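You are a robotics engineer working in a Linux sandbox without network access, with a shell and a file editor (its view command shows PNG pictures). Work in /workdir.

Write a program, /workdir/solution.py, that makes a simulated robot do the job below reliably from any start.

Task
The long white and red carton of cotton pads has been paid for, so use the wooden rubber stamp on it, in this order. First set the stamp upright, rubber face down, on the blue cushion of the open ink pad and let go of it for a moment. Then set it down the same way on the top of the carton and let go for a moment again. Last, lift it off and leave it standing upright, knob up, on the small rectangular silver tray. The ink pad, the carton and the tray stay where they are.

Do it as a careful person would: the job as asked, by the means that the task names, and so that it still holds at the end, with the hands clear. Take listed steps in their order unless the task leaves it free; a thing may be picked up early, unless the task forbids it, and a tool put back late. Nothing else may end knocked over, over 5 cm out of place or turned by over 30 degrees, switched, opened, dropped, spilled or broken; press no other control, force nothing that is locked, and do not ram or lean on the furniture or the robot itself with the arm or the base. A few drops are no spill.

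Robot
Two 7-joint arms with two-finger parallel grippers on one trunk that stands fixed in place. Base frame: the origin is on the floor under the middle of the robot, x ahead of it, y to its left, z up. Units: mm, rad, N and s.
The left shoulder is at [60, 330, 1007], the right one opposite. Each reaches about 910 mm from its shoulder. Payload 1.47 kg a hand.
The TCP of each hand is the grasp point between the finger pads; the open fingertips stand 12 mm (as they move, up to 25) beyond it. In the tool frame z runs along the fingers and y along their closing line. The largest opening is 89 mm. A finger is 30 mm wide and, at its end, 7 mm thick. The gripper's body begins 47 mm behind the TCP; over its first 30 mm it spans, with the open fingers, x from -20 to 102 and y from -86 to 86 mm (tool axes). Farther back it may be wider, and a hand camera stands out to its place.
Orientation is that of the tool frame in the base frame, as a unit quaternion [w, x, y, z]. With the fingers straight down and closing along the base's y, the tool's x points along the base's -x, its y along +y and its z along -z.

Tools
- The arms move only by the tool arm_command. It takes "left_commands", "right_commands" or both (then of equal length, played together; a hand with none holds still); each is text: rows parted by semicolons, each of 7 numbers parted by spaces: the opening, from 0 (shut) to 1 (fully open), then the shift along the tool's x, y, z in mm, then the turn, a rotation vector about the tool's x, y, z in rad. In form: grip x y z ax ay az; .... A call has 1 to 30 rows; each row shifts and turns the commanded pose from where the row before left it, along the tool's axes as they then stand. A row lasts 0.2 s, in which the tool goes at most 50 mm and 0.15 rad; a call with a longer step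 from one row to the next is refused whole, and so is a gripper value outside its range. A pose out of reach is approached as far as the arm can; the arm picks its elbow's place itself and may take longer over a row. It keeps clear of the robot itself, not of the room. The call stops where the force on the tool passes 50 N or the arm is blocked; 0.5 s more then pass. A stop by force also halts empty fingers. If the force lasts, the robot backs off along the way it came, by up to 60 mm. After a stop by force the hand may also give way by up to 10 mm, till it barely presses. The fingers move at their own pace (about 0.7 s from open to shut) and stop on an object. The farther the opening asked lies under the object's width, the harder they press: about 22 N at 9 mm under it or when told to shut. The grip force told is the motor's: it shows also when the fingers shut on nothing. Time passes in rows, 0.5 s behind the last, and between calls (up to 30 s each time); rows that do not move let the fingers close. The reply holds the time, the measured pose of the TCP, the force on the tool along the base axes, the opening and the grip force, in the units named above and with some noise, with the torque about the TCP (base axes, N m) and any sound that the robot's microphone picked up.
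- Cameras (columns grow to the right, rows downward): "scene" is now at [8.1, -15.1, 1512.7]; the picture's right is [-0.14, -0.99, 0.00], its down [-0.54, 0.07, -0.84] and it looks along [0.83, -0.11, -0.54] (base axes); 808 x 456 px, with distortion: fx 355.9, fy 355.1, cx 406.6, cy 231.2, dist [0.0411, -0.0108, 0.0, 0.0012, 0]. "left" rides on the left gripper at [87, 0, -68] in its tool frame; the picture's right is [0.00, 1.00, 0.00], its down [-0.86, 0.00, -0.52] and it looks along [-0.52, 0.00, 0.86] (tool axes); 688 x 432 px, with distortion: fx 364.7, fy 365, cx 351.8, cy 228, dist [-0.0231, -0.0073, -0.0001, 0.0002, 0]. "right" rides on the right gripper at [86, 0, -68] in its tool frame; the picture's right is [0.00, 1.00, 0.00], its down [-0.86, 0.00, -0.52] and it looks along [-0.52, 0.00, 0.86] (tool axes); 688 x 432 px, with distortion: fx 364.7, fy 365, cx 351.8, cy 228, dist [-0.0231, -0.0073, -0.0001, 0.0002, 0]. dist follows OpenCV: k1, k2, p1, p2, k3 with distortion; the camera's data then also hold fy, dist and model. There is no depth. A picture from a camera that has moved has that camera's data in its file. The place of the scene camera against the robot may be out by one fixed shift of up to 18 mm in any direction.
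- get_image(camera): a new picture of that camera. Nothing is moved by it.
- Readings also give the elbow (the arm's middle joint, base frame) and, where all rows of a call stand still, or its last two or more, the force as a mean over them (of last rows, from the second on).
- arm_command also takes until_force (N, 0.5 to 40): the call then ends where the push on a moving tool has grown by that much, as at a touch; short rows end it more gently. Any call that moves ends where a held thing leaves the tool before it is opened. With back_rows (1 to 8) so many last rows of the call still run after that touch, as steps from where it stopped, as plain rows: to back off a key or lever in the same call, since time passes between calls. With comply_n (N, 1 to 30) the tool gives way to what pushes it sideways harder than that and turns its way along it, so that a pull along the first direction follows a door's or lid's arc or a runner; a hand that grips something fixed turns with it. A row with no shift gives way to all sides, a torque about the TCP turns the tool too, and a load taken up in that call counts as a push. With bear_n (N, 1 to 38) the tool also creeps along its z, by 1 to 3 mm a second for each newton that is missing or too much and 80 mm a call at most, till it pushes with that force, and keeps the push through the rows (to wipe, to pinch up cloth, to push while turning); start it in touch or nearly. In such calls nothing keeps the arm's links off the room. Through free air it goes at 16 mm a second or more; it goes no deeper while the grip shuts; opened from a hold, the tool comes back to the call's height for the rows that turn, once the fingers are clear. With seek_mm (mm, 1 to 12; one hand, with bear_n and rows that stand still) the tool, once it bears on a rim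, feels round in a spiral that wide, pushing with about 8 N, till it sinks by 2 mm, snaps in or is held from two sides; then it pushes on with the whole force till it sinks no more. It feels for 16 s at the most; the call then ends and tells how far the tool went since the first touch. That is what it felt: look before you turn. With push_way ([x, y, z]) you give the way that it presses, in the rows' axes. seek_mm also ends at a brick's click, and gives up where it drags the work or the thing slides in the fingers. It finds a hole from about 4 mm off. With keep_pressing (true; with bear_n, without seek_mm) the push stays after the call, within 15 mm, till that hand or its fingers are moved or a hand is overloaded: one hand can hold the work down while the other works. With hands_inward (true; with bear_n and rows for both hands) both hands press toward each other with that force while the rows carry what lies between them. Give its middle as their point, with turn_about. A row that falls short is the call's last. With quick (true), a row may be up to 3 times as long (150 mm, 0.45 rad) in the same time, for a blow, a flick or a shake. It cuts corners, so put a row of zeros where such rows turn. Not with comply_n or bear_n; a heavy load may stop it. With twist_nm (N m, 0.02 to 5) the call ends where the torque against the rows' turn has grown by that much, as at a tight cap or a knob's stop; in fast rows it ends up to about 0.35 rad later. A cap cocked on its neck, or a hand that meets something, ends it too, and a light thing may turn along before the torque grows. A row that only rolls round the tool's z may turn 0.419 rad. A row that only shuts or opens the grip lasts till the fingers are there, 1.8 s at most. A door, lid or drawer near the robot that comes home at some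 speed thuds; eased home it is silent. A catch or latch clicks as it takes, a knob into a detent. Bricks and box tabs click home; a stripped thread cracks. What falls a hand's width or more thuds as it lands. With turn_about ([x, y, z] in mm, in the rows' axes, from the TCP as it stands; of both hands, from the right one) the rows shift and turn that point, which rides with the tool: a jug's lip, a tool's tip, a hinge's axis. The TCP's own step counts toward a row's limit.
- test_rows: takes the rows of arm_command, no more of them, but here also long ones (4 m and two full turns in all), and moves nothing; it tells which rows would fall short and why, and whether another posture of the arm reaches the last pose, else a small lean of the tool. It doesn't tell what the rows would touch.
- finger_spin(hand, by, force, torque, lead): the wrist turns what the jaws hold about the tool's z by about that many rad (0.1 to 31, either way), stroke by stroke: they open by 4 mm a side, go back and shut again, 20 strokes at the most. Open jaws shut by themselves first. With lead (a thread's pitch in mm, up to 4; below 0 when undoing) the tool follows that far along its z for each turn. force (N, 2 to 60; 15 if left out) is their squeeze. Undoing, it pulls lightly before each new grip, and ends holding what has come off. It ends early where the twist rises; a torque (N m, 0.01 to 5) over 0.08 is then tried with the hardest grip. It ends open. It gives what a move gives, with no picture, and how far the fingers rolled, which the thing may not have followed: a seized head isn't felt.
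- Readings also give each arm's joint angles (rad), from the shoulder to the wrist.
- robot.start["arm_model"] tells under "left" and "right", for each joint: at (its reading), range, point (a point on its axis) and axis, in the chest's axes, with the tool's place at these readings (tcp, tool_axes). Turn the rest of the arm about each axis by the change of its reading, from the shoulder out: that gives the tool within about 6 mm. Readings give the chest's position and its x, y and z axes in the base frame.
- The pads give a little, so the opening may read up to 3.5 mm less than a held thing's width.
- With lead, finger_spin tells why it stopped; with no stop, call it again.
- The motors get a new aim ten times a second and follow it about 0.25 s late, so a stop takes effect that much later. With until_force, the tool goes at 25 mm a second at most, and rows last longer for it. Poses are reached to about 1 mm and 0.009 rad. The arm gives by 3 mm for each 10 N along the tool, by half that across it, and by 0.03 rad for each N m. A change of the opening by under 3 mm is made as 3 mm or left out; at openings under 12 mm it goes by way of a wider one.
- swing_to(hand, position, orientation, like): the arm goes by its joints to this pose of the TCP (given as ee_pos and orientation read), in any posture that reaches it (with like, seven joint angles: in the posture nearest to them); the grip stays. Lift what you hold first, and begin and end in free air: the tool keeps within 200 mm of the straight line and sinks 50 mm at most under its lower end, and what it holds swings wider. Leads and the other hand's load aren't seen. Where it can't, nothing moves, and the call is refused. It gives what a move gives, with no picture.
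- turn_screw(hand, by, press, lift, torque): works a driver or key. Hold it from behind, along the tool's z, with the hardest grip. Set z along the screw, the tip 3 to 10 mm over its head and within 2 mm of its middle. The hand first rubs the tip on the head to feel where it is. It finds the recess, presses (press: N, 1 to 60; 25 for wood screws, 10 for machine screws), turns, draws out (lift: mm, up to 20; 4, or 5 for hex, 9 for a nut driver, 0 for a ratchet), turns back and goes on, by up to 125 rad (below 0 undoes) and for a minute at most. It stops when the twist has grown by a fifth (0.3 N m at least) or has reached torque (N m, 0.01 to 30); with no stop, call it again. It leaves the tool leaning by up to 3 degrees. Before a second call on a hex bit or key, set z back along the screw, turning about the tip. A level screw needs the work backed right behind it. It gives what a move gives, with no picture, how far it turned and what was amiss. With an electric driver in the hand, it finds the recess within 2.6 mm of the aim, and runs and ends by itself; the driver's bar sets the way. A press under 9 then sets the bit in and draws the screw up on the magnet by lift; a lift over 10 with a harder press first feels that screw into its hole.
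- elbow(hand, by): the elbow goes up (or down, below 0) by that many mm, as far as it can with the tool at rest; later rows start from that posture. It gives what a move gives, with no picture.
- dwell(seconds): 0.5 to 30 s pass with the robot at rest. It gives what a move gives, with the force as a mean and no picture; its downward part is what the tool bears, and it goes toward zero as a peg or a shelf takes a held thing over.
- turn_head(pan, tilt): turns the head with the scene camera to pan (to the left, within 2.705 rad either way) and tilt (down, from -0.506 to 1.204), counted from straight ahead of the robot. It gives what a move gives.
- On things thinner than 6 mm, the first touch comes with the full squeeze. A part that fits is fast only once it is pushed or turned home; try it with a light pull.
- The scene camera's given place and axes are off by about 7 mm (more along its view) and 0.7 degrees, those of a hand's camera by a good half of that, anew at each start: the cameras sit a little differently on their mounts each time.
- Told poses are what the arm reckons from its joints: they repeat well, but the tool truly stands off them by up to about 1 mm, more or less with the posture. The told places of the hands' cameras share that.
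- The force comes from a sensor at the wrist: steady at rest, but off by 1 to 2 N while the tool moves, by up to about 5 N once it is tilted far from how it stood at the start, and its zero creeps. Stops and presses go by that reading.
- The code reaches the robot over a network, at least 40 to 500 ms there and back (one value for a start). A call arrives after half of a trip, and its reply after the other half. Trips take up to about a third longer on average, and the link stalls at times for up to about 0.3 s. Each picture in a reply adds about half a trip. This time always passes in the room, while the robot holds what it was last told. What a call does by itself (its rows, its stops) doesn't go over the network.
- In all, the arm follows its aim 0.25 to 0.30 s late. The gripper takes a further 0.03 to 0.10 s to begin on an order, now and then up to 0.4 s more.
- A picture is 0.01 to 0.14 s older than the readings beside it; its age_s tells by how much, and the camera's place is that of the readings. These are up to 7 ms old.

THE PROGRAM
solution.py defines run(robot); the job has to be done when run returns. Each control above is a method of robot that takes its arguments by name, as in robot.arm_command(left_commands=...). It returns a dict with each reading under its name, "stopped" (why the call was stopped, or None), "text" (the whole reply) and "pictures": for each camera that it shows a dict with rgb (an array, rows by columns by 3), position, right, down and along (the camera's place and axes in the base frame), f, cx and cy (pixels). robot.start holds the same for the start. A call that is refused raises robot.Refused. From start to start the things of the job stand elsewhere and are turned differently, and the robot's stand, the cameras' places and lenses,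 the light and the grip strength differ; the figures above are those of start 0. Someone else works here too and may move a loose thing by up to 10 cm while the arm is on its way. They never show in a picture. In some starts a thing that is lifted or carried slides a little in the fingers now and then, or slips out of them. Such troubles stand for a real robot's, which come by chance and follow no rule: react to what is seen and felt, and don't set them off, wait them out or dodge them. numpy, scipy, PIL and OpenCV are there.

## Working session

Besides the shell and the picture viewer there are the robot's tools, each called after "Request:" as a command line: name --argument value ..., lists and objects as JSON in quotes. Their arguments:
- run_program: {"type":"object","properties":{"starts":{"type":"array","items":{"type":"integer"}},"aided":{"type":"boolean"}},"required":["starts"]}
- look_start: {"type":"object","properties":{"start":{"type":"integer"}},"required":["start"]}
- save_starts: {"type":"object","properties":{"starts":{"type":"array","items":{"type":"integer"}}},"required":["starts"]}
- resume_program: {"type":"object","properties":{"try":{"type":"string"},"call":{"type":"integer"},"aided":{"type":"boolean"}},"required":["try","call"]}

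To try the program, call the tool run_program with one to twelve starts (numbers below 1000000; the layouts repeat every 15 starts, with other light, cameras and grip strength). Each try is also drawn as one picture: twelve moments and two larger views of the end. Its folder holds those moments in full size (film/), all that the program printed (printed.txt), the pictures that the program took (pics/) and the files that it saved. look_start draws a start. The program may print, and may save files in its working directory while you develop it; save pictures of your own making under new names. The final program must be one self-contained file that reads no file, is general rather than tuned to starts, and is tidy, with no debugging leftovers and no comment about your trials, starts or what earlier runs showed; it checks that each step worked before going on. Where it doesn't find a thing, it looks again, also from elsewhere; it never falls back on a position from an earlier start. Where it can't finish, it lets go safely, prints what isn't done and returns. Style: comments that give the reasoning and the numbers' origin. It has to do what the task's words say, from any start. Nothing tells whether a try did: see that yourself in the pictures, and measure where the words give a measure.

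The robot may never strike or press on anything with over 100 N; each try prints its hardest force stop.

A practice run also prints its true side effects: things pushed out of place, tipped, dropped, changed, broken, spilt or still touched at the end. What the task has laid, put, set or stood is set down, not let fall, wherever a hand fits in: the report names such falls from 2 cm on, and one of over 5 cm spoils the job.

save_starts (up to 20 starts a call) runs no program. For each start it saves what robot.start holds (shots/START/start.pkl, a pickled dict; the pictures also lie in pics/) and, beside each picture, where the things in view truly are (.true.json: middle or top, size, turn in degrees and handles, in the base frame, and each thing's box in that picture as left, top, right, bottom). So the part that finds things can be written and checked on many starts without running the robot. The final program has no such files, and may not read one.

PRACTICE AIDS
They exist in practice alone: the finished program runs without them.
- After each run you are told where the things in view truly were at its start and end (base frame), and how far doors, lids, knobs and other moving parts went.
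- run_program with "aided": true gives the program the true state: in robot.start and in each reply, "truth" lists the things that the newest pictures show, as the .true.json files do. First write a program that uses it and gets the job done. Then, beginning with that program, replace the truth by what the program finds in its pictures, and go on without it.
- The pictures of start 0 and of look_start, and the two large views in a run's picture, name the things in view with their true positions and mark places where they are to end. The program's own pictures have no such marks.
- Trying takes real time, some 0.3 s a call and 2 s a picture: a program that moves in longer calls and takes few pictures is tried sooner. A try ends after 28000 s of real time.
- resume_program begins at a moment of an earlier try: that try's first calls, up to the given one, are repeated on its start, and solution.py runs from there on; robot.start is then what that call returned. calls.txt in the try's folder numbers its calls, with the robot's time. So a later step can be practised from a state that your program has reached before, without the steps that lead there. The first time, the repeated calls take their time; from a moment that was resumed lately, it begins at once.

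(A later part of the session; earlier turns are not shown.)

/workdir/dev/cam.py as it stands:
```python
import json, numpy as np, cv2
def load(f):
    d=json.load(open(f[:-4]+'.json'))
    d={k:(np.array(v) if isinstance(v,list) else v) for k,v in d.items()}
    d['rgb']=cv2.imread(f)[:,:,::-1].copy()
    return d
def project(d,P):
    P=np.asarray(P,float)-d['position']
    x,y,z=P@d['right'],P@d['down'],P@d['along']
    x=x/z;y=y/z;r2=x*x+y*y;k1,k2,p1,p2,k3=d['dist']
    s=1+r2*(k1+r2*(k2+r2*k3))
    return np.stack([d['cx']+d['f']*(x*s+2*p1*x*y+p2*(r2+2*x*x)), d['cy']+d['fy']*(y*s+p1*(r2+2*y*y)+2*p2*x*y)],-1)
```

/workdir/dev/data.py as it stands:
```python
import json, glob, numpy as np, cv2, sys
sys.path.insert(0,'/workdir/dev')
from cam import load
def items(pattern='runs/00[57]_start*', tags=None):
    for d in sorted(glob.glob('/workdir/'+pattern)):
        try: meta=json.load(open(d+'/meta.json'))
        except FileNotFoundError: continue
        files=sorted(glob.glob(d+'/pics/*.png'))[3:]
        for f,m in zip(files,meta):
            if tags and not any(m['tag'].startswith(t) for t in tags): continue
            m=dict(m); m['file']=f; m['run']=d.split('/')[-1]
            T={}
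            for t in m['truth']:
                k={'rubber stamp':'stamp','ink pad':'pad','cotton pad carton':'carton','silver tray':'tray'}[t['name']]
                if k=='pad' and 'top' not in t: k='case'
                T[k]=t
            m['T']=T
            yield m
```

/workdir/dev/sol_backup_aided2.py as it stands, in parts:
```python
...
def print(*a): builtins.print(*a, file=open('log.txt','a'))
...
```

```bash
cd /workdir; cat dev/base.py; cat dev/lib.py; cat dev/aided2.py
```

```text
import json, pickle
import numpy as np, cv2
from scipy.spatial.transform import Rotation as Rot

def tool_axes(az, tilt):
    z = np.array([np.sin(tilt)*np.cos(az), np.sin(tilt)*np.sin(az), -np.cos(tilt)])
    x = np.array([np.cos(tilt)*np.cos(az), np.cos(tilt)*np.sin(az), np.sin(tilt)])
    return np.column_stack([x, np.cross(z, x), z])

def pose_of(r, hand):
    w, x, y, z = r[hand+'_orientation']
    return np.array(r[hand+'_ee_pos'], float), Rot.from_quat([x, y, z, w]).as_matrix()

def quat(R):
    x, y, z, w = Rot.from_matrix(R).as_quat()
    return [float(w), float(x), float(y), float(z)]

def rows_between(p0, R0, p1, R1, grip, step=45., turn=0.14, n=None):
    rv = Rot.from_matrix(R0.T @ R1).as_rotvec()
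    n = n or max(1, int(np.ceil(max(np.linalg.norm(p1-p0)/step, np.linalg.norm(rv)/turn))))
    rows = []
    R = R0
    dR = Rot.from_rotvec(rv/n).as_matrix()
    for i in range(n):
        rows.append([grip, *(R.T @ (p1-p0)/n), *(rv/n)])
        R = R @ dR
    return rows

def text(rows):
    return '; '.join(' '.join(f'{v:.4f}' for v in r) for r in rows)

class Kin:
    def __init__(self, start, hand):
        m = start['arm_model'][hand]
        C = np.array(start['chest axes']).T
        c = np.array(start['chest position'])
        self.at = np.array(m['at']); self.range = np.array(m['range'])
        self.point = np.array(m['point']) @ C.T + c
        ax = np.array(m['axis']) @ C.T
        self.axis = ax/np.linalg.norm(ax, axis=1)[:, None]
        self.tcp = C @ np.array(m['tcp']) + c
        self.R = Rot.from_matrix(C @ np.array(m['tool_axes']).T).as_matrix()
    def fk(self, q):
        R, t = np.eye(3), np.zeros(3)
        pts, axs = [], []
        turns = Rot.from_rotvec(self.axis*(np.asarray(q)-self.at)[:, None]).as_matrix()
        for p, a, T in zip(self.point, self.axis, turns):
            pts.append(R @ p + t); axs.append(R @ a)
            t = t + R @ (p - T @ p); R = R @ T
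        return R @ self.tcp + t, R @ self.R, np.array(pts), np.array(axs)
    def ik(self, p, R, q0):
        q = np.array(q0, float)
        for it in range(80):
            pp, RR, pts, axs = self.fk(q)
            e = np.r_[(p-pp)/300, Rot.from_matrix(R @ RR.T).as_rotvec()]
            if np.linalg.norm(e) < 1e-3: return q
            J = np.vstack([np.cross(axs, pp-pts).T/300, axs.T])
            dq = J.T @ np.linalg.solve(J @ J.T + 2e-3*np.eye(6), e)
            q = np.clip(q + dq*min(1, 0.3/np.abs(dq).max()), self.range[:, 0]+.05, self.range[:, 1]-.05)
        return None

class Dev:
    def __init__(self, robot):
        self.robot = robot; self.r = robot.start
        self.K = {h: Kin(robot.start, h) for h in ('left', 'right')}
        self.T = {}; self.note(robot.start); self.grip = {'left': 1., 'right': 1.}; self.n = 0
    def note(self, r):
        for t in r.get('truth', []):
            self.T[t['name'] + (' top' if 'top' in t else '')] = t
    def log(self, r, tag, hand):
        self.r = r; self.note(r)
        extra = [l for l in r['text'].split('\n') if not any(l.startswith(k) for k in ('time_s', 'left_', 'right_', 'chest', 'head', 'left joints', 'right joints'))]
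        s = self.T.get('rubber stamp', {})
        print(f"{r['time_s']:6.1f} {tag} {hand} stop={r['stopped']} p={r[hand+'_ee_pos']} F={r[hand+'_ft_force']} w={r[hand+'_grip_width']} g={r[hand+'_finger_force']} q={np.round(r[hand+'_joint angles'],2).tolist()} | {s.get('centre')} {s.get('yaw')} {s.get('tilt')}", extra or '')
    def go(self, hand, p, R=None, grip=None, step=45., tag='go', **kw):
        p0, R0 = pose_of(self.r, hand)
        if grip is not None: self.grip[hand] = grip
        rows = rows_between(p0, R0, np.array(p, float), R0 if R is None else R, self.grip[hand], step)
        for i in range(0, len(rows), 30):
            r = self.robot.arm_command(**{hand+'_commands': text(rows[i:i+30])}, **kw)
            self.log(r, tag, hand)
            if r['stopped']: break
        return r
    def jaw(self, hand, g):
        self.grip[hand] = g
        self.log(self.robot.arm_command(**{hand+'_commands': text([[g, 0, 0, 0, 0, 0, 0]])}), f'jaw {g:.2f}', hand)
    def swing(self, hand, p, R, seed=(0, -.16, 0, 1.9, 0, .87, 0)):
        q = self.K[hand].ik(np.array(p, float), R, seed)
        r = self.robot.swing_to(hand=hand, position=[float(v) for v in p], orientation=quat(R), like=[float(v) for v in q])
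        self.log(r, f'swing {np.round(q,2)}', hand)
    def pic(self, cam):
        r = self.robot.get_image(camera=cam); self.note(r)
        s = self.T.get('rubber stamp', {})
        print('   pic', cam, s.get('centre'), s.get('yaw'), s.get('tilt'), [t['name'] for t in r.get('truth', [])])
        return r
UP = np.array([0, 0, 1.])
def flat(a): return np.array([np.cos(a), np.sin(a), 0])
rad = np.radians
import glob, sys
sys.path.insert(0,'/workdir/dev')
for f in sorted(glob.glob('/workdir/src/[a-y]_*.py')): exec(compile(open(f).read(), f, 'exec'))
from data import items, load
def tool_of(m):
    w,x,y,z=m['quat']; return Pose(np.array(m['pos'],float), Rotation.from_quat([x,y,z,w]).as_matrix())
def true_stamp(m):
    s=m['T']['stamp']; return Pose(np.array(s['centre'],float)+23*UP, turn(UP*np.radians(s['yaw'])))
def true_face(m,n):
    t=m['T'][n]; return Pose(np.array(t['top'],float) if 'top' in t else np.array(t['centre'],float)+31*UP, turn(UP*np.radians(t['yaw'])))
import pickle, os, time
SH=pickle.load(open('/workdir/dev/shifts.pkl','rb'))
def pic_of(m):
    T=tool_of(m); P=Picture(load(m['file']),T.R@SH[(m['run'],m['cam'])]); h=m['width']/2; tip=fingertip(m['width'])
    for s in (1,-1):
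        P.hide(T.points([(x,s*y,z) for x in (-17,17) for y,z in ((h-1.5,tip+1),(h+9,tip+1),(h-1.5,-25),(h+20,-25))]))
    if m['width']<35 and 'stamp' in m['T']:
        S=true_stamp(m); P.hide(S.points(np.vstack([corners(BLOCK+[3,3,5])+BLOCK_AT,corners([15,15,15])])))
    return P
def wrap(a,per=2*np.pi): return (a+per/2)%per-per/2
def draw(m,P,S,size=70,zoom=2,crop=True):
    d=load(m['file']); im=cv2.undistort(d['rgb'][:,:,::-1].copy(),P.lens,d['dist'])
    im=cv2.resize(im,None,fx=zoom,fy=zoom,interpolation=cv2.INTER_CUBIC)
    for u in np.vstack([P.pixels(knob_rim(P,S.p[None])[0][0]),P.pixels(S.points(BLOCK_EDGES[:,:3]))]):
        cv2.circle(im,tuple(np.clip((u+.5)*zoom-.5,-99,9999).round().astype(int)),1,(0,255,0),-1)
    if not crop: return im
    u,v=(np.clip(P.pixels(S.points([0,0,-20])),0,[687,431])*zoom).astype(int); s=size*zoom
    return cv2.copyMakeBorder(im,s,s,s,s,cv2.BORDER_CONSTANT)[v:v+2*s,u:u+2*s]
def sheet(tiles,n,f='/workdir/pics/m.png'):
    tiles=list(tiles)
    while len(tiles)%n: tiles.append(0*tiles[0])
    cv2.imwrite(f,np.vstack([np.hstack(tiles[i:i+n]) for i in range(0,len(tiles),n)]))
import json, pickle, builtins
def print(*a): builtins.print(*a, file=open('log.txt','a'))
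import numpy as np, cv2
from scipy.spatial.transform import Rotation as Rot

def tool_axes(az, tilt):
    z = np.array([np.sin(tilt)*np.cos(az), np.sin(tilt)*np.sin(az), -np.cos(tilt)])
    x = np.array([np.cos(tilt)*np.cos(az), np.cos(tilt)*np.sin(az), np.sin(tilt)])
    return np.column_stack([x, np.cross(z, x), z])

def pose_of(r, hand):
    w, x, y, z = r[hand+'_orientation']
    return np.array(r[hand+'_ee_pos'], float), Rot.from_quat([x, y, z, w]).as_matrix()

def quat(R):
    x, y, z, w = Rot.from_matrix(R).as_quat()
    return [float(w), float(x), float(y), float(z)]

def rows_between(p0, R0, p1, R1, grip, step=45., turn=0.14, n=None):
    rv = Rot.from_matrix(R0.T @ R1).as_rotvec()
    n = n or max(1, int(np.ceil(max(np.linalg.norm(p1-p0)/step, np.linalg.norm(rv)/turn))))
    rows = []
    R = R0
    dR = Rot.from_rotvec(rv/n).as_matrix()
    for i in range(n):
        rows.append([grip, *(R.T @ (p1-p0)/n), *(rv/n)])
        R = R @ dR
    return rows

def text(rows):
    return '; '.join(' '.join(f'{v:.4f}' for v in r) for r in rows)

class Kin:
    def __init__(self, start, hand):
        m = start['arm_model'][hand]
        C = np.array(start['chest axes']).T
        c = np.array(start['chest position'])
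        self.at = np.array(m['at']); self.range = np.array(m['range'])
        self.point = np.array(m['point']) @ C.T + c
        ax = np.array(m['axis']) @ C.T
        self.axis = ax/np.linalg.norm(ax, axis=1)[:, None]
        self.tcp = C @ np.array(m['tcp']) + c
        self.R = Rot.from_matrix(C @ np.array(m['tool_axes']).T).as_matrix()
    def fk(self, q):
        R, t = np.eye(3), np.zeros(3)
        pts, axs = [], []
        turns = Rot.from_rotvec(self.axis*(np.asarray(q)-self.at)[:, None]).as_matrix()
        for p, a, T in zip(self.point, self.axis, turns):
            pts.append(R @ p + t); axs.append(R @ a)
            t = t + R @ (p - T @ p); R = R @ T
        return R @ self.tcp + t, R @ self.R, np.array(pts), np.array(axs)
    def ik(self, p, R, q0):
        q = np.array(q0, float)
        for it in range(80):
            pp, RR, pts, axs = self.fk(q)
            e = np.r_[(p-pp)/300, Rot.from_matrix(R @ RR.T).as_rotvec()]
            if np.linalg.norm(e) < 1e-3: return q
            J = np.vstack([np.cross(axs, pp-pts).T/300, axs.T])
            dq = J.T @ np.linalg.solve(J @ J.T + 2e-3*np.eye(6), e)
            q = np.clip(q + dq*min(1, 0.3/np.abs(dq).max()), self.range[:, 0]+.05, self.range[:, 1]-.05)
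        return None

class Dev:
    def __init__(self, robot):
        self.robot = robot; self.r = robot.start
        self.K = {h: Kin(robot.start, h) for h in ('left', 'right')}
        self.T = {}; self.note(robot.start); self.grip = {'left': 1., 'right': 1.}; self.n = 0
    def note(self, r):
        for t in r.get('truth', []):
            self.T[t['name'] + (' top' if 'top' in t else '')] = t
    def log(self, r, tag, hand):
        self.r = r; self.note(r)
        extra = [l for l in r['text'].split('\n') if not any(l.startswith(k) for k in ('time_s', 'left_', 'right_', 'chest', 'head', 'left joints', 'right joints'))]
        s = self.T.get('rubber stamp', {})
        print(f"{r['time_s']:6.1f} {tag} {hand} stop={r['stopped']} p={r[hand+'_ee_pos']} F={r[hand+'_ft_force']} w={r[hand+'_grip_width']} g={r[hand+'_finger_force']} q={np.round(r[hand+'_joint angles'],2).tolist()} | {s.get('centre')} {s.get('yaw')} {s.get('tilt')}", extra or '')
    def go(self, hand, p, R=None, grip=None, step=45., tag='go', **kw):
        p0, R0 = pose_of(self.r, hand)
        if grip is not None: self.grip[hand] = grip
        rows = rows_between(p0, R0, np.array(p, float), R0 if R is None else R, self.grip[hand], step)
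        for i in range(0, len(rows), 30):
            r = self.robot.arm_command(**{hand+'_commands': text(rows[i:i+30])}, **kw)
            self.log(r, tag, hand)
            if r['stopped']: break
        return r
    def jaw(self, hand, g):
        self.grip[hand] = g
        self.log(self.robot.arm_command(**{hand+'_commands': text([[g, 0, 0, 0, 0, 0, 0]])}), f'jaw {g:.2f}', hand)
    def swing(self, hand, p, R, seed=(0, -.16, 0, 1.9, 0, .87, 0)):
        q = self.K[hand].ik(np.array(p, float), R, seed)
        r = self.robot.swing_to(hand=hand, position=[float(v) for v in p], orientation=quat(R), like=[float(v) for v in q])
        self.log(r, f'swing {np.round(q,2)}', hand)
    def pic(self, cam):
        r = self.robot.get_image(camera=cam); self.note(r)
        s = self.T.get('rubber stamp', {})
        print('   pic', cam, s.get('centre'), s.get('yaw'), s.get('tilt'), [t['name'] for t in r.get('truth', [])])
        return r
UP = np.array([0, 0, 1.])
def flat(a): return np.array([np.cos(a), np.sin(a), 0])
rad = np.radians

SIZE = {'pad': (96, 58, 14), 'carton': (245, 48, 62), 'tray': (118, 78, 4)}
KEY = {'pad': 'ink pad top', 'carton': 'cotton pad carton', 'tray': 'silver tray top'}
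SH = {'left': np.array([60, 330, 1007.]), 'right': np.array([60, -330, 1007.])}
def wrap(a, per=2*np.pi): return (a+per/2) % per - per/2
def margin(hand, p, R):
    f = p - 247*R[:, 2] - SH[hand]; a = f @ R[:, 2]
    return 649 - np.hypot(a, np.linalg.norm(f - a*R[:, 2]) - 76)
def radial(hand, p): return np.arctan2(p[1]-SH[hand][1], p[0]-SH[hand][0])

class Aided(Dev):
    def __init__(self, robot):
        super().__init__(robot); self.meta = []
    def pic(self, cam, tag=''):
        r = self.robot.get_image(camera=cam); self.note(r)
        keep = [t for t in r['truth'] if t['name'] in ('rubber stamp', 'ink pad', 'cotton pad carton', 'silver tray')]
        self.meta.append(dict(cam=cam, tag=tag, truth=keep, width=self.r[cam+'_grip_width'] if cam != 'scene' else 0, force=self.r.get(cam+'_finger_force'),
                              pos=self.r.get(cam+'_ee_pos'), quat=self.r.get(cam+'_orientation')))
        json.dump(self.meta, open('meta.json', 'w'))
        print('   pic', cam, tag, [(t['name'][:7], t.get('centre', t.get('top')), t['yaw'], t.get('tilt')) for t in keep if t['name'] != 'ink pad' or 'top' in t])
    def target(self, name):
        t = self.T[KEY[name]]
        p = np.array(t['top'] if 'top' in t else np.array(t['centre'])+31*UP)
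        return p, rad(t['yaw'])
    def stamp(self):
        s = self.T['rubber stamp']
        return np.array(s['centre'])+23*UP, rad(s['yaw']), s['tilt']
    def plan(self, name):
        ball, yaw, _ = self.stamp(); top, tyaw = self.target(name); best = None
        for hand in SH:
            for tilt in rad([15, 22, 30, 38, 45, 52]):
                for off in ([-60, -30, 0, 30, 60] if name == 'carton' else [0]):
                    spot = top + off*flat(tyaw) + 62*UP
                    for da in rad(np.arange(-80, 81, 10)):
                        a0 = radial(hand, ball)+da
                        a1 = radial(hand, spot) + wrap(a0+tyaw-yaw-radial(hand, spot), np.pi)
                        R0, R1 = tool_axes(a0, tilt), tool_axes(a1, tilt)
                        m = min(margin(hand, ball+40*UP, R0), margin(hand, spot+40*UP, R1))
                        if m < 15: continue
                        c = da**2 + (a1-radial(hand, spot))**2 + 2*tilt + abs(off)/100 + max(0, 60-m)/30
                        cp, cy = self.target('carton')
                        if name != 'tray':
                            for sy in (-45, 45):
                                d = ball + sy*R0[:, 1] - cp
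                                c += max(0, 40-np.hypot(max(abs(d@flat(cy))-122, 0), max(abs(d@flat(cy+np.pi/2))-24, 0)))/10
                        if best is None or c < best[0]: best = (c, hand, tilt, a0, a1, off, m)
        print('plan', name, best)
        return best
    def park(self, hand):
        p, R = pose_of(self.r, hand); goal = np.array([450, 420 if hand == 'left' else -420, 1150.])
        if np.linalg.norm(p-goal) < 20: return
        if p[2] < 1050: self.go(hand, [p[0]-30, p[1], 1060])
        self.swing(hand, goal, tool_axes(0, rad(15)))
    def above(self, hand, p, R, seed=(0, -.16, 0, 1.9, 0, .87, 0)):
        p0, R0 = pose_of(self.r, hand)
        if p0[2] < p[2]-10: self.go(hand, [p0[0], p0[1], p[2]])
        self.swing(hand, p, R, seed)
    def deliver(self, hand, name, tilt, a1, off, hold):
        R1 = tool_axes(a1, tilt); p0, R0 = pose_of(self.r, hand)
        top, tyaw = self.target(name); tyaw0 = tyaw
        spot = top + off*flat(tyaw) + 62*UP - R1 @ hold
        d = (p0-spot)*[1, 1, 0]; d /= np.linalg.norm(d)
        z = max(p0[2], spot[2]+30)
        if z > p0[2]+5: self.go(hand, [p0[0], p0[1], z], step=20)
        look = spot + 110*d; look[2] = z
        self.go(hand, look, R1, step=30); self.pic(hand, 'see '+name)
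        if self.r[hand+'_grip_width'] < 29 or self.r[hand+'_finger_force'] < 8: return False
        for k in range(3):
            top, tyaw = self.target(name); R1 = tool_axes(a1+wrap(tyaw-tyaw0, np.pi), tilt)
            spot = top + off*flat(tyaw) + 62*UP - R1 @ hold
            self.go(hand, spot+30*UP, R1, step=25); self.pic(hand, 'over '+name)
            if np.linalg.norm(self.target(name)[0]-top) < 3: break
        if self.r[hand+'_grip_width'] < 29 or self.r[hand+'_finger_force'] < 8: return False
        self.go(hand, spot+8*UP, R1, step=5, until_force=3)
        r = self.go(hand, spot-8*UP, R1, step=1, until_force=3)
        if name != 'tray': self.log(self.robot.arm_command(**{hand+'_commands': text([[self.grip[hand], 0, 0, 0, 0, 0, 0]]*8)}, bear_n=6, push_way=[float(v) for v in R1.T @ -UP]), 'bear', hand)
        self.jaw(hand, .7); self.log(self.robot.dwell(seconds=1), 'dwell', hand)
        p, R = pose_of(self.r, hand)
        self.go(hand, p - 70*R[:, 2] + 10*UP, R, step=20); self.pic(hand, 'set '+name)
        return True
    def leg(self, name):
        ball, yaw, lean = self.stamp()
        if lean > 10:
            print('FALLEN'); hand = 'left' if ball[1] > 0 else 'right'; self.park('left' if hand == 'right' else 'right')
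            c = ball*[1, 1, 0]
            for dp, az in (([-60, 50, 1010], 0), ([-40, -50, 1010], 0), ([-20, 0, 900], .5), ([-20, 0, 900], -.6)):
                self.go(hand, c+dp, tool_axes(radial(hand, c)+az, rad(20)), grip=.7); self.pic(hand, 'fallen')
            return None
        pl = self.plan(name)
        if pl is None or (pl[2] > rad(46) and name == 'tray' and ball[2] > 900): return self.handover(name)
        _, hand, tilt, a0, a1, off, m = pl
        self.park('left' if hand == 'right' else 'right')
        R0 = tool_axes(a0, tilt)
        self.above(hand, ball - 70*R0[:, 2] + 90*UP, R0); self.pic(hand, 'high')
        if np.linalg.norm(self.stamp()[0]-ball) > 5: print('MOVED'); return False
        self.go(hand, ball - 70*R0[:, 2], R0, grip=.7); self.pic(hand, 'look')
        if np.linalg.norm(self.stamp()[0]-ball) > 5: print('MOVED'); return False
        self.go(hand, ball, R0, step=15); self.jaw(hand, 28/89)
        self.go(hand, ball+30*UP, R0, step=10); self.pic(hand, 'held')
        if self.r[hand+'_grip_width'] < 29 or self.r[hand+'_finger_force'] < 8: print('EMPTY'); return False
        return self.deliver(hand, name, tilt, a1, off, np.zeros(3))
    def handover(self, name):
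        ball, yaw, _ = self.stamp(); foot = ball-62*UP
        A, B = 'right', 'left'; self.park(B)
        az = radial(A, ball)+rad(25); R = tool_axes(az, rad(88))
        p = foot + 34*UP - 12*R[:, 2]
        self.above(A, p - 70*R[:, 2] + 110*UP, R, (radial(A, ball)-.2, .11, .07, 2.5, 2.2, 1.14, -2.6))
        self.go(A, p - 60*R[:, 2] + 30*UP, R, grip=.7); self.pic(A, 'neck look')
        self.go(A, p - 50*R[:, 2], R); self.go(A, p, R, step=15); self.jaw(A, 0)
        self.go(A, p + 25*UP, R, step=10); self.pic(A, 'neck held')
        R = tool_axes(rad(70), rad(88)); axis = np.array([650, 60, p[2]+25])
        self.go(A, axis - 12*R[:, 2], R, step=30); self.pic(A, 'neck shown')
        if self.r[A+'_grip_width'] < 12: print('LOST'); return False
        ball, yaw, _ = self.stamp(); R2 = tool_axes(rad(-80), rad(45))
        self.above(B, ball - 150*R2[:, 2] + 30*UP, R2)
        self.go(B, ball - 70*R2[:, 2], R2, grip=.6); self.pic(B, 'offered')
        ball, yaw, _ = self.stamp(); hold = np.array([-7, 0, 16.])
        self.go(B, ball - R2 @ hold, R2, step=8); self.jaw(B, 28/89); self.jaw(A, .6)
        self.go(A, axis - 110*R[:, 2], R, step=15); self.pic(A, 'given'); self.park(A)
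        top, tyaw = self.target(name); self.pic(B, 'held')
        a1 = radial(B, top) + wrap(rad(-80)+tyaw-yaw-radial(B, top), np.pi)
        return self.deliver(B, name, rad(45), a1, 0, hold)

def run(robot):
    d = Aided(robot)
    R = tool_axes(0, rad(31))
    d.swing('left', [540, 260, 1150], R); d.swing('right', [540, -440, 1150], R)
    d.pic('left', 'survey'); d.pic('right', 'survey')
    d.go('left', [650, 170, 1150]); d.go('right', [650, -350, 1150])
    d.pic('left', 'survey'); d.pic('right', 'survey')
    for name in ('pad', 'carton', 'tray'):
        for k in range(4):
            ok = d.leg(name)
            if ok is None: break
            if ok: break
            for h in SH:
                if d.r[h+'_finger_force'] > 5 or d.r[h+'_grip_width'] < 40:
                    d.jaw(h, .7); p, Rr = pose_of(d.r, h); d.go(h, p+120*UP); d.pic(h, 'lost')
        if not ok: break
    d.park('left'); d.park('right')
```

```bash
cd /workdir; cat dev/data.py; python3 - <<'E'
import pickle,json
s=pickle.load(open('shots/0/start.pkl','rb'))
print(s.keys())
print(json.dumps(s['arm_model']['right'],default=lambda x:x.tolist()))
print(json.dumps(s['arm_model']['left'],default=lambda x:x.tolist()))
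E
ls shots/0 shots/0/pics; cat runs/007_start13/log.txt | cut -c1-260 | head -70
```

```text
import json, glob, numpy as np, cv2, sys
sys.path.insert(0,'/workdir/dev')
from cam import load
def items(pattern='runs/00[57]_start*', tags=None):
    for d in sorted(glob.glob('/workdir/'+pattern)):
        try: meta=json.load(open(d+'/meta.json'))
        except FileNotFoundError: continue
        files=sorted(glob.glob(d+'/pics/*.png'))[3:]
        for f,m in zip(files,meta):
            if tags and not any(m['tag'].startswith(t) for t in tags): continue
            m=dict(m); m['file']=f; m['run']=d.split('/')[-1]
            T={}
            for t in m['truth']:
                k={'rubber stamp':'stamp','ink pad':'pad','cotton pad carton':'carton','silver tray':'tray'}[t['name']]
                if k=='pad' and 'top' not in t: k='case'
                T[k]=t
            m['T']=T
            yield m
dict_keys(['stopped', 'text', 'time_s', 'left_ee_pos', 'left_orientation', 'left_ft_force', 'left_ft_torque', 'left_grip_width', 'left_finger_force', 'left_joint angles', 'left_elbow', 'right_ee_pos', 'right_orientation', 'right_ft_force', 'right_ft_torque', 'right_grip_width', 'right_finger_force', 'right_joint angles', 'right_elbow', 'chest position', 'chest axes', 'head pan, tilt', 'pictures', 'arm_model'])
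{"at": [1.24163, -0.85102, -0.68417, 2.21151, -0.49655, 1.6441, -2.43194], "range": [[-3.05433, 3.05433], [-2.02458, 2.05949], [-3.05433, 3.05433], [-0.05236, 3.15905], [-3.05433, 3.05433], [-1.65806, 3.10669], [-3.05433, 3.05433]], "point": [[60.0, -330.0, 0.0], [60.0, -330.0, 0.0], [-11.2, -538.5, 193.2], [28.9, -523.8, 223.8], [308.4, -332.8, 316.7], [308.4, -332.8, 316.7], [366.1, -283.3, 219.7]], "axis": [[0.0, 0.0, 1.0], [-0.9463, 0.3232, 0.0], [-0.243, -0.7116, 0.6592], [-0.5987, 0.6448, 0.4752], [0.7571, 0.6492, 0.073], [-0.6509, 0.7591, 0.0002], [-0.0003, 0.0, -1.0]], "slides": [false, false, false, false, false, false, false], "tcp": [366.1, -283.3, 69.9], "tool_axes": [[-1.0, 0.0008, 0.0003], [0.0008, 1.0, 0.0], [-0.0003, 0.0, -1.0]]}
{"at": [0.87319, -0.27768, -0.20141, 2.03156, -0.05585, 1.3823, -2.45201], "range": [[-3.05433, 3.05433], [-2.02458, 2.05949], [-3.05433, 3.05433], [-0.05236, 3.15905], [-3.05433, 3.05433], [-1.65806, 3.10669], [-3.05433, 3.05433]], "point": [[60.0, 330.0, 0.0], [60.0, 330.0, 0.0], [8.4, 391.5, 281.8], [48.2, 360.4, 295.9], [321.7, 140.4, 307.8], [321.7, 140.4, 307.8], [380.4, 92.0, 210.8]], "axis": [[0.0, 0.0, -1.0], [0.7663, 0.6424, 0.0], [0.1761, -0.21, -0.9617], [0.6272, 0.7769, -0.0548], [-0.7578, 0.625, 0.1872], [0.6363, 0.7715, -0.0001], [-0.0001, 0.0002, 1.0]], "slides": [false, false, false, false, false, false, false], "tcp": [380.4, 92.0, 61.0], "tool_axes": [[-1.0, 0.0, -0.0001], [0.0, 1.0, -0.0002], [0.0001, -0.0002, -1.0]]}
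shots/0:
pics
start.pkl

shots/0/pics:
000_left.json
000_left.png
000_left.true.json
000_right.json
000_right.png
000_right.true.json
000_scene.json
000_scene.png
000_scene.true.json
   3.8 swing [ 0.05 -0.37  0.1   2.09 -0.06  0.88  0.19] left stop=None p=[540.1, 260.4, 1149.9] F=[0.0, -0.2, 0.1] w=88.8 g=0.1 q=[0.03, -0.37, 0.12, 2.1, -0.04, 0.88, 0.18] | [710.0, -269.0, 839.0] -26.0 0 
   7.0 swing [-0.08 -0.34 -0.16  2.06  0.1   0.89 -0.29] right stop=None p=[539.6, -440.8, 1150.6] F=[0.2, 0.6, 0.1] w=88.8 g=0.1 q=[-0.07, -0.34, -0.18, 2.06, 0.09, 0.9, -0.3] | [710.0, -269.0, 839.0] -26.0 0 
   pic left survey [('rubber ', [710.0, -269.0, 839.0], -26.0, 0), ('ink pad', [616.0, -10.0, 814.0], 155.0, None), ('cotton ', [629.0, -343.0, 831.0], 1.0, 0), ('silver ', [603.0, 181.0, 804.0], -107.0, None)]
   pic right survey [('rubber ', [710.0, -269.0, 839.0], -26.0, 0), ('ink pad', [616.0, -10.0, 814.0], 155.0, None), ('cotton ', [629.0, -343.0, 831.0], 1.0, 0), ('silver ', [603.0, 181.0, 804.0], -107.0, None)]
   8.6 go left stop=None p=[650.0, 170.3, 1150.3] F=[-0.3, -0.2, 0.7] w=88.8 g=0.1 q=[0.06, 0.08, 0.26, 1.64, -0.23, 0.93, 0.41] | [710.0, -269.0, 839.0] -26.0 0 
  10.7 go right stop=None p=[649.5, -351.5, 1150.7] F=[0.1, 0.5, 0.1] w=88.8 g=0.0 q=[-0.0, -0.02, -0.04, 1.75, 0.03, 0.87, -0.06] | [710.0, -269.0, 839.0] -26.0 0 
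   pic left survey [('rubber ', [710.0, -269.0, 839.0], -26.0, 0), ('ink pad', [616.0, -10.0, 814.0], 155.0, None), ('cotton ', [629.0, -343.0, 831.0], 1.0, 0), ('silver ', [603.0, 181.0, 804.0], -107.0, None)]
   pic right survey [('rubber ', [710.0, -269.0, 839.0], -26.0, 0), ('ink pad', [616.0, -10.0, 814.0], 155.0, None), ('cotton ', [629.0, -343.0, 831.0], 1.0, 0), ('silver ', [603.0, 181.0, 804.0], -107.0, None)]
plan pad (np.float64(3.010851613300634), 'right', np.float64(0.2617993877991494), np.float64(1.315302572809538), np.float64(1.3327558653294813), 0, np.float64(76.43825092453426))
  12.4 swing [-0.09 -0.45 -0.13  2.02 -0.    1.31 -0.21] left stop=None p=[449.6, 421.0, 1150.3] F=[-0.3, 0.2, 0.0] w=88.8 g=0.0 q=[-0.06, -0.46, -0.15, 2.03, -0.01, 1.3, -0.21] | [710.0, -269.0, 839.0] -26.0 0 
  14.7 swing [-0.01  0.58 -0.02  1.13  0.27  1.38 -1.39] right stop=None p=[704.8, -287.1, 1020.0] F=[0.1, -0.1, -0.1] w=88.8 g=0.1 q=[-0.01, 0.58, -0.03, 1.13, 0.28, 1.39, -1.39] | [710.0, -269.0, 839.0] -26.0 0 
   pic right high [('rubber ', [710.0, -269.0, 839.0], -26.0, 0), ('ink pad', [616.0, -10.0, 814.0], 155.0, None), ('cotton ', [629.0, -343.0, 831.0], 1.0, 0), ('silver ', [603.0, 181.0, 804.0], -107.0, None)]
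  16.8 go right stop=None p=[706.5, -286.4, 929.7] F=[0.2, 0.0, -0.2] w=61.9 g=0.0 q=[-0.0, 0.6, -0.02, 1.35, 0.29, 1.15, -1.44] | [710.0, -269.0, 839.0] -26.0 0 
   pic right look [('rubber ', [710.0, -269.0, 839.0], -26.0, 0), ('ink pad', [616.0, -10.0, 814.0], 155.0, None), ('cotton ', [629.0, -343.0, 831.0], 1.0, 0), ('silver ', [603.0, 181.0, 804.0], -107.0, None)]
  18.5 go right stop=None p=[710.1, -269.3, 861.8] F=[0.0, 0.1, -0.1] w=61.9 g=0.1 q=[0.02, 0.67, 0.0, 1.42, 0.3, 0.99, -1.46] | [710.0, -269.0, 839.0] -26.0 0 
  19.9 jaw 0.31 right stop=None p=[709.7, -268.5, 861.9] F=[0.5, 0.1, 0.0] w=30.8 g=18.4 q=[0.02, 0.67, 0.0, 1.43, 0.3, 0.98, -1.45] | [710.0, -269.0, 839.0] -26.0 0 
  22.0 go right stop=None p=[710.0, -269.0, 891.6] F=[-0.1, 0.2, -0.8] w=30.8 g=18.5 q=[0.01, 0.64, 0.0, 1.39, 0.29, 1.05, -1.44] | [711.0, -269.0, 869.0] -25.0 0 
   pic right held [('rubber ', [711.0, -269.0, 869.0], -25.0, 0), ('ink pad', [616.0, -10.0, 814.0], 155.0, None), ('cotton ', [629.0, -343.0, 831.0], 1.0, 0), ('silver ', [603.0, 181.0, 804.0], -107.0, None)]
  23.1 go right stop=None p=[709.7, -269.5, 905.7] F=[0.1, 0.1, -0.5] w=30.8 g=18.2 q=[0.01, 0.63, 0.0, 1.37, 0.28, 1.09, -1.43] | [710.0, -269.0, 883.0] -25.0 0 
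  24.9 go right stop=None p=[654.5, -113.5, 906.7] F=[0.2, -0.2, -0.8] w=30.8 g=17.8 q=[0.23, 0.5, 0.07, 1.58, 0.24, 0.93, -1.18] | [655.0, -113.0, 884.0] -25.0 0 
   pic right see pad [('rubber ', [655.0, -113.0, 884.0], -25.0, 0), ('ink pad', [616.0, -10.0, 814.0], 155.0, None), ('cotton ', [629.0, -343.0, 831.0], 1.0, 0), ('silver ', [603.0, 181.0, 804.0], -107.0, None)]
  26.6 go right stop=None p=[616.4, -9.9, 906.8] F=[0.3, -0.2, -0.2] w=30.8 g=18.2 q=[0.42, 0.52, 0.06, 1.57, 0.22, 0.9, -0.99] | [617.0, -10.0, 884.0] -24.0 0 
   pic right over pad [('rubber ', [617.0, -9.0, 884.0], -24.0, 0), ('ink pad', [616.0, -10.0, 814.0], 155.0, None), ('cotton ', [629.0, -343.0, 831.0], 1.0, 0), ('silver ', [603.0, 181.0, 804.0], -107.0, None)]
  28.3 go right stop=None p=[614.8, -8.8, 882.6] F=[0.0, 0.1, -0.6] w=30.8 g=18.2 q=[0.42, 0.54, 0.06, 1.61, 0.22, 0.83, -1.0] | [615.0, -9.0, 860.0] -25.0 0 
  31.1 go right stop=stopped in row 11 (right hand): the force on the tool changed by as much as was asked; the commanded pose now lies on the row's line, as far along as the tool got p=[615.8, -9.3, 875.6] F=[0.1, 0.4, 0.3] w=30.8 g=18.0 q=[0.41, 0.55, 0.07, 
  33.3 bear right stop=None p=[616.2, -9.1, 875.5] F=[0.3, 0.6, 4.8] w=30.8 g=17.8 q=[0.41, 0.55, 0.07, 1.62, 0.24, 0.81, -1.02] | [617.0, -9.0, 853.0] -24.0 0 
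  34.7 jaw 0.70 right stop=None p=[616.1, -9.2, 875.5] F=[-0.1, 0.1, -0.1] w=62.4 g=0.2 q=[0.41, 0.55, 0.07, 1.62, 0.24, 0.81, -1.02] | [617.0, -9.0, 853.0] -24.0 0 
  36.3 dwell right stop=None p=[616.2, -9.2, 875.6] F=[0.0, 0.1, -0.1] w=62.4 g=0.1 q=[0.41, 0.55, 0.07, 1.62, 0.24, 0.81, -1.02] | [617.0, -9.0, 853.0] -24.0 0 
  37.6 go right stop=None p=[612.0, -27.6, 949.2] F=[0.1, 0.3, -0.4] w=62.4 g=0.0 q=[0.38, 0.43, 0.07, 1.58, 0.22, 0.98, -1.0] | [617.0, -9.0, 853.0] -24.0 0 
   pic right set pad [('rubber ', [617.0, -9.0, 853.0], -24.0, 0), ('ink pad', [617.0, -10.0, 814.0], 155.0, None), ('cotton ', [629.0, -343.0, 831.0], 1.0, 0), ('silver ', [603.0, 181.0, 804.0], -107.0, None)]
plan carton (np.float64(1.0078745546154066), 'right', np.float64(0.2617993877991494), np.float64(-0.0007868471724657988), np.float64(0.43554546582611675), 0, np.float64(118.36485068583067))
  39.0 go right stop=None p=[611.9, -27.6, 1033.6] F=[0.0, 0.2, -0.2] w=62.4 g=0.1 q=[0.37, 0.4, 0.07, 1.38, 0.2, 1.2, -0.95] | [617.0, -9.0, 853.0] -24.0 0 
  41.7 swing [ 0.27  0.37  0.39  1.47 -0.32  1.13  0.73] right stop=None p=[598.6, -8.1, 1033.3] F=[-0.2, 0.4, -0.2] w=62.4 g=0.2 q=[0.29, 0.36, 0.37, 1.47, -0.31, 1.13, 0.73] | [617.0, -9.0, 853.0] -24.0 0 
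   pic right high [('rubber ', [617.0, -9.0, 853.0], -24.0, 0), ('ink pad', [617.0, -10.0, 814.0], 155.0, None), ('cotton ', [629.0, -343.0, 831.0], 1.0, 0), ('silver ', [603.0, 181.0, 804.0], -107.0, None)]
  43.0 go right stop=None p=[599.2, -10.1, 943.6] F=[0.1, 0.3, -0.2] w=62.4 g=0.0 q=[0.29, 0.41, 0.34, 1.66, -0.35, 0.9, 0.78] | [617.0, -9.0, 853.0] -24.0 0 
   pic right look [('rubber ', [617.0, -9.0, 853.0], -24.0, 0), ('ink pad', [617.0, -10.0, 814.0], 155.0, None), ('cotton ', [629.0, -343.0, 831.0], 1.0, 0), ('silver ', [603.0, 181.0, 804.0], -107.0, None)]
  44.6 go right stop=None p=[617.4, -8.8, 876.5] F=[0.0, 0.2, 0.3] w=62.4 g=0.0 q=[0.31, 0.54, 0.3, 1.66, -0.42, 0.78, 0.82] | [617.0, -9.0, 853.0] -24.0 0 
  46.0 jaw 0.31 right stop=None p=[617.0, -9.2, 875.7] F=[0.1, 0.1, 0.0] w=30.8 g=18.3 q=[0.31, 0.54, 0.3, 1.66, -0.42, 0.78, 0.82] | [617.0, -9.0, 853.0] -24.0 0 
  47.4 go right stop=None p=[617.5, -8.6, 906.4] F=[0.1, 0.3, -0.6] w=30.8 g=18.2 q=[0.31, 0.5, 0.31, 1.63, -0.39, 0.84, 0.79] | [617.0, -8.0, 883.0] -24.0 0 
   pic right held [('rubber ', [617.0, -8.0, 883.0], -24.0, 0), ('ink pad', [617.0, -10.0, 814.0], 155.0, None), ('cotton ', [629.0, -343.0, 831.0], 1.0, 0), ('silver ', [603.0, 181.0, 804.0], -107.0, None)]
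  48.9 go right stop=None p=[617.0, -8.7, 953.5] F=[0.0, 0.2, -0.7] w=30.8 g=17.8 q=[0.3, 0.46, 0.32, 1.56, -0.35, 0.95, 0.75] | [617.0, -9.0, 931.0] -24.0 0 
  51.2 go right stop=None p=[624.6, -233.9, 952.5] F=[0.3, 0.2, -0.7] w=30.8 g=17.7 q=[-0.18, 0.19, 0.35, 1.94, 0.02, 0.76, -0.29] | [624.0, -234.0, 930.0] 0.0 1 
   pic right see carton [('rubber ', [624.0, -234.0, 930.0], 0.0, 1), ('ink pad', [617.0, -10.0, 814.0], 155.0, None), ('cotton ', [629.0, -343.0, 831.0], 1.0, 0), ('silver ', [603.0, 181.0, 804.0], -107.0, None)]
  52.9 go right stop=None p=[630.6, -342.7, 955.0] F=[0.2, 0.4, -0.6] w=30.8 g=18.2 q=[-0.32, 0.19, 0.27, 1.92, 0.09, 0.8, -0.55] | [630.0, -343.0, 932.0] 0.0 0 
   pic right over carton [('rubber ', [630.0, -344.0, 932.0], 0.0, 0), ('ink pad', [617.0, -10.0, 814.0], 155.0, None), ('cotton ', [629.0, -343.0, 831.0], 1.0, 0), ('silver ', [603.0, 181.0, 804.0], -107.0, None)]
  54.6 go right stop=None p=[628.7, -342.6, 931.5] F=[0.2, 0.2, -0.6] w=30.8 g=18.7 q=[-0.38, 0.22, 0.35, 1.96, 0.07, 0.74, -0.53] | [628.0, -343.0, 909.0] 0.0 0 
  57.6 go right stop=stopped in row 12 (right hand): the force on the tool changed by as much as was asked; the commanded pose now lies on the row's line, as far along as the tool got p=[628.9, -342.5, 923.7] F=[-0.1, 0.5, 1.1] w=30.8 g=18.2 q=[-0.38, 0.23, 0.
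  59.8 bear right stop=None p=[629.4, -342.4, 923.3] F=[-1.6, 0.5, 5.7] w=30.8 g=17.9 q=[-0.38, 0.23, 0.34, 1.98, 0.06, 0.71, -0.53] | [629.0, -343.0, 901.0] 0.0 0 
  61.4 jaw 0.70 right stop=None p=[629.4, -342.5, 923.7] F=[0.0, 0.3, -0.2] w=62.4 g=0.0 q=[-0.38, 0.23, 0.34, 1.97, 0.06, 0.72, -0.53] | [629.0, -343.0, 901.0] 0.0 0 
  63.0 dwell right stop=None p=[629.4, -342.5, 923.7] F=[-0.1, 0.4, -0.2] w=62.4 g=0.1 q=[-0.38, 0.23, 0.34, 1.97, 0.06, 0.72, -0.53] | [629.0, -343.0, 901.0] 0.0 0 
  64.5 go right stop=None p=[611.8, -350.4, 997.8] F=[0.3, 0.4, -0.3] w=62.4 g=0.1 q=[-0.4, 0.1, 0.34, 1.91, 0.12, 0.92, -0.58] | [629.0, -343.0, 901.0] 0.0 0 
   pic right set carton [('rubber ', [629.0, -343.0, 901.0], 0.0, 0), ('ink pad', [617.0, -10.0, 814.0], 155.0, None), ('cotton ', [629.0, -343.0, 831.0], 1.0, 0), ('silver ', [603.0, 181.0, 804.0], -107.0, None)]
plan tray (np.float64(1.0155249277667169), 'right', np.float64(0.3839724354387525), np.float64(-0.3719089765000246), np.float64(0.9021813774558359), 0, np.float64(56.87746347603127))
  65.8 go right stop=None p=[612.0, -351.0, 1079.5] F=[0.1, 0.4, 0.0] w=62.4 g=0.1 q=[-0.4, 0.07, 0.33, 1.71, 0.12, 1.14, -0.56] | [629.0, -343.0, 901.0] 0.0 0 
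  67.8 swing [-0.04 -0.05  0.08  1.9  -0.18  0.95  0.5 ] right stop=None p=[604.5, -333.6, 1078.5] F=[0.1, 0.4, -0.6] w=62.4 g=0.1 q=[0.0, -0.05, 0.04, 1.9, -0.19, 0.95, 0.51] | [629.0, -343.0, 901.0] 0.0 0 
   pic right high [('rubber ', [629.0, -343.0, 901.0], 0.0, 0), ('ink pad', [617.0, -10.0, 814.0], 155.0, None), ('cotton ', [629.0, -343.0, 831.0], 1.0, 0), ('silver ', [603.0, 181.0, 804.0], -107.0, None)]
  68.9 go right stop=None p=[605.1, -333.0, 989.9] F=[0.2, 0.5, 0.4] w=62.4 g=0.0 q=[-0.0, 0.0, 0.04, 2.1, -0.23, 0.7, 0.56] | [629.0, -343.0, 901.0] 0.0 0 
   pic right look [('rubber ', [629.0, -343.0, 901.0], 0.0, 0), ('ink pad', [617.0, -10.0, 814.0], 155.0, None), ('cotton ', [629.0, -343.0, 831.0], 1.0, 0), ('silver ', [603.0, 181.0, 804.0], -107.0, None)]
  70.6 go right stop=None p=[628.3, -343.0, 923.0] F=[0.5, 0.4, 0.2] w=62.4 g=0.1 q=[-0.01, 0.16, 0.02, 2.1, -0.28, 0.54, 0.59] | [629.0, -343.0, 901.0] 0.0 0 
  72.0 jaw 0.31 right stop=None p=[628.1, -342.9, 923.0] F=[0.2, 0.6, 0.4] w=30.5 g=18.2 q=[-0.01, 0.16, 0.02, 2.1, -0.28, 0.54, 0.59] | [629.0, -343.0, 901.0] 1.0 0 
  73.3 go right stop=None p=[629.2, -342.4, 954.2] F=[0.2, 0.5, -0.6] w=30.5 g=18.2 q=[-0.02, 0.12, 0.03, 2.06, -0.25, 0.62, 0.56] | [630.0, -343.0, 933.0] 1.0 0 
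   pic right held [('rubber ', [630.0, -343.0, 932.0], 1.0, 0), ('ink pad', [617.0, -10.0, 814.0], 155.0, None), ('cotton ', [629.0, -343.0, 831.0], 1.0, 0), ('silver ', [603.0, 181.0, 804.0], -107.0, None)]
  76.8 go right stop=None p=[610.0, 70.2, 955.3] F=[0.6, 0.2, -0.7] w=30.5 g=18.1 q=[0.22, 0.52, 0.47, 1.57, -0.16, 0.73, -0.2] | [611.0, 71.0, 933.0] 73.0 1 
   pic right see tray [('rubber ', [611.0, 71.0, 933.0], 73.0, 1), ('ink pad', [617.0, -10.0, 814.0], 155.0, None), ('cotton ', [629.0, -343.0, 831.0], 1.0, 0), ('silver ', [603.0, 181.0, 804.0], -107.0, None)]
  78.9 go right stop=None p=[602.6, 181.3, 894.9] F=[0.0, 0.4, -0.7] w=30.5 g=17.8 q=[0.49, 0.81, 0.38, 1.25, -0.29, 0.75, -0.02] | [603.0, 182.0, 873.0] 73.0 1 
   pic right over tray [('rubber ', [603.0, 182.0, 873.0], 73.0, 1), ('ink pad', [617.0, -10.0, 814.0], 155.0, None), ('cotton ', [629.0, -343.0, 831.0], 1.0, 0), ('silver ', [603.0, 181.0, 804.0], -107.0, None)]
  80.6 go right stop=None p=[602.9, 180.8, 874.1] F=[0.1, 0.4, -0.4] w=30.5 g=18.1 q=[0.49, 0.83, 0.37, 1.27, -0.3, 0.7, -0.02] | [604.0, 181.0, 852.0] 73.0 1 
  83.9 go right stop=stopped in row 14 (right hand): the force on the tool changed by as much as was asked; the commanded pose now lies on the row's line, as far along as the tool got p=[602.8, 181.8, 864.6] F=[0.4, 0.2, 0.4] w=30.5 g=18.2 q=[0.5, 0.85, 0.36, 
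  84.9 jaw 0.70 right stop=None p=[602.8, 181.8, 864.5] F=[0.1, 0.3, -0.3] w=62.4 g=0.1 q=[0.5, 0.85, 0.36, 1.28, -0.3, 0.69, -0.01] | [603.0, 182.0, 843.0] 73.0 0 
  86.5 dwell right stop=None p=[602.8, 181.8, 864.5] F=[0.2, 0.3, -0.4] w=62.4 g=0.1 q=[0.5, 0.85, 0.36, 1.28, -0.3, 0.69, -0.01] | [603.0, 182.0, 843.0] 73.0 0 
```

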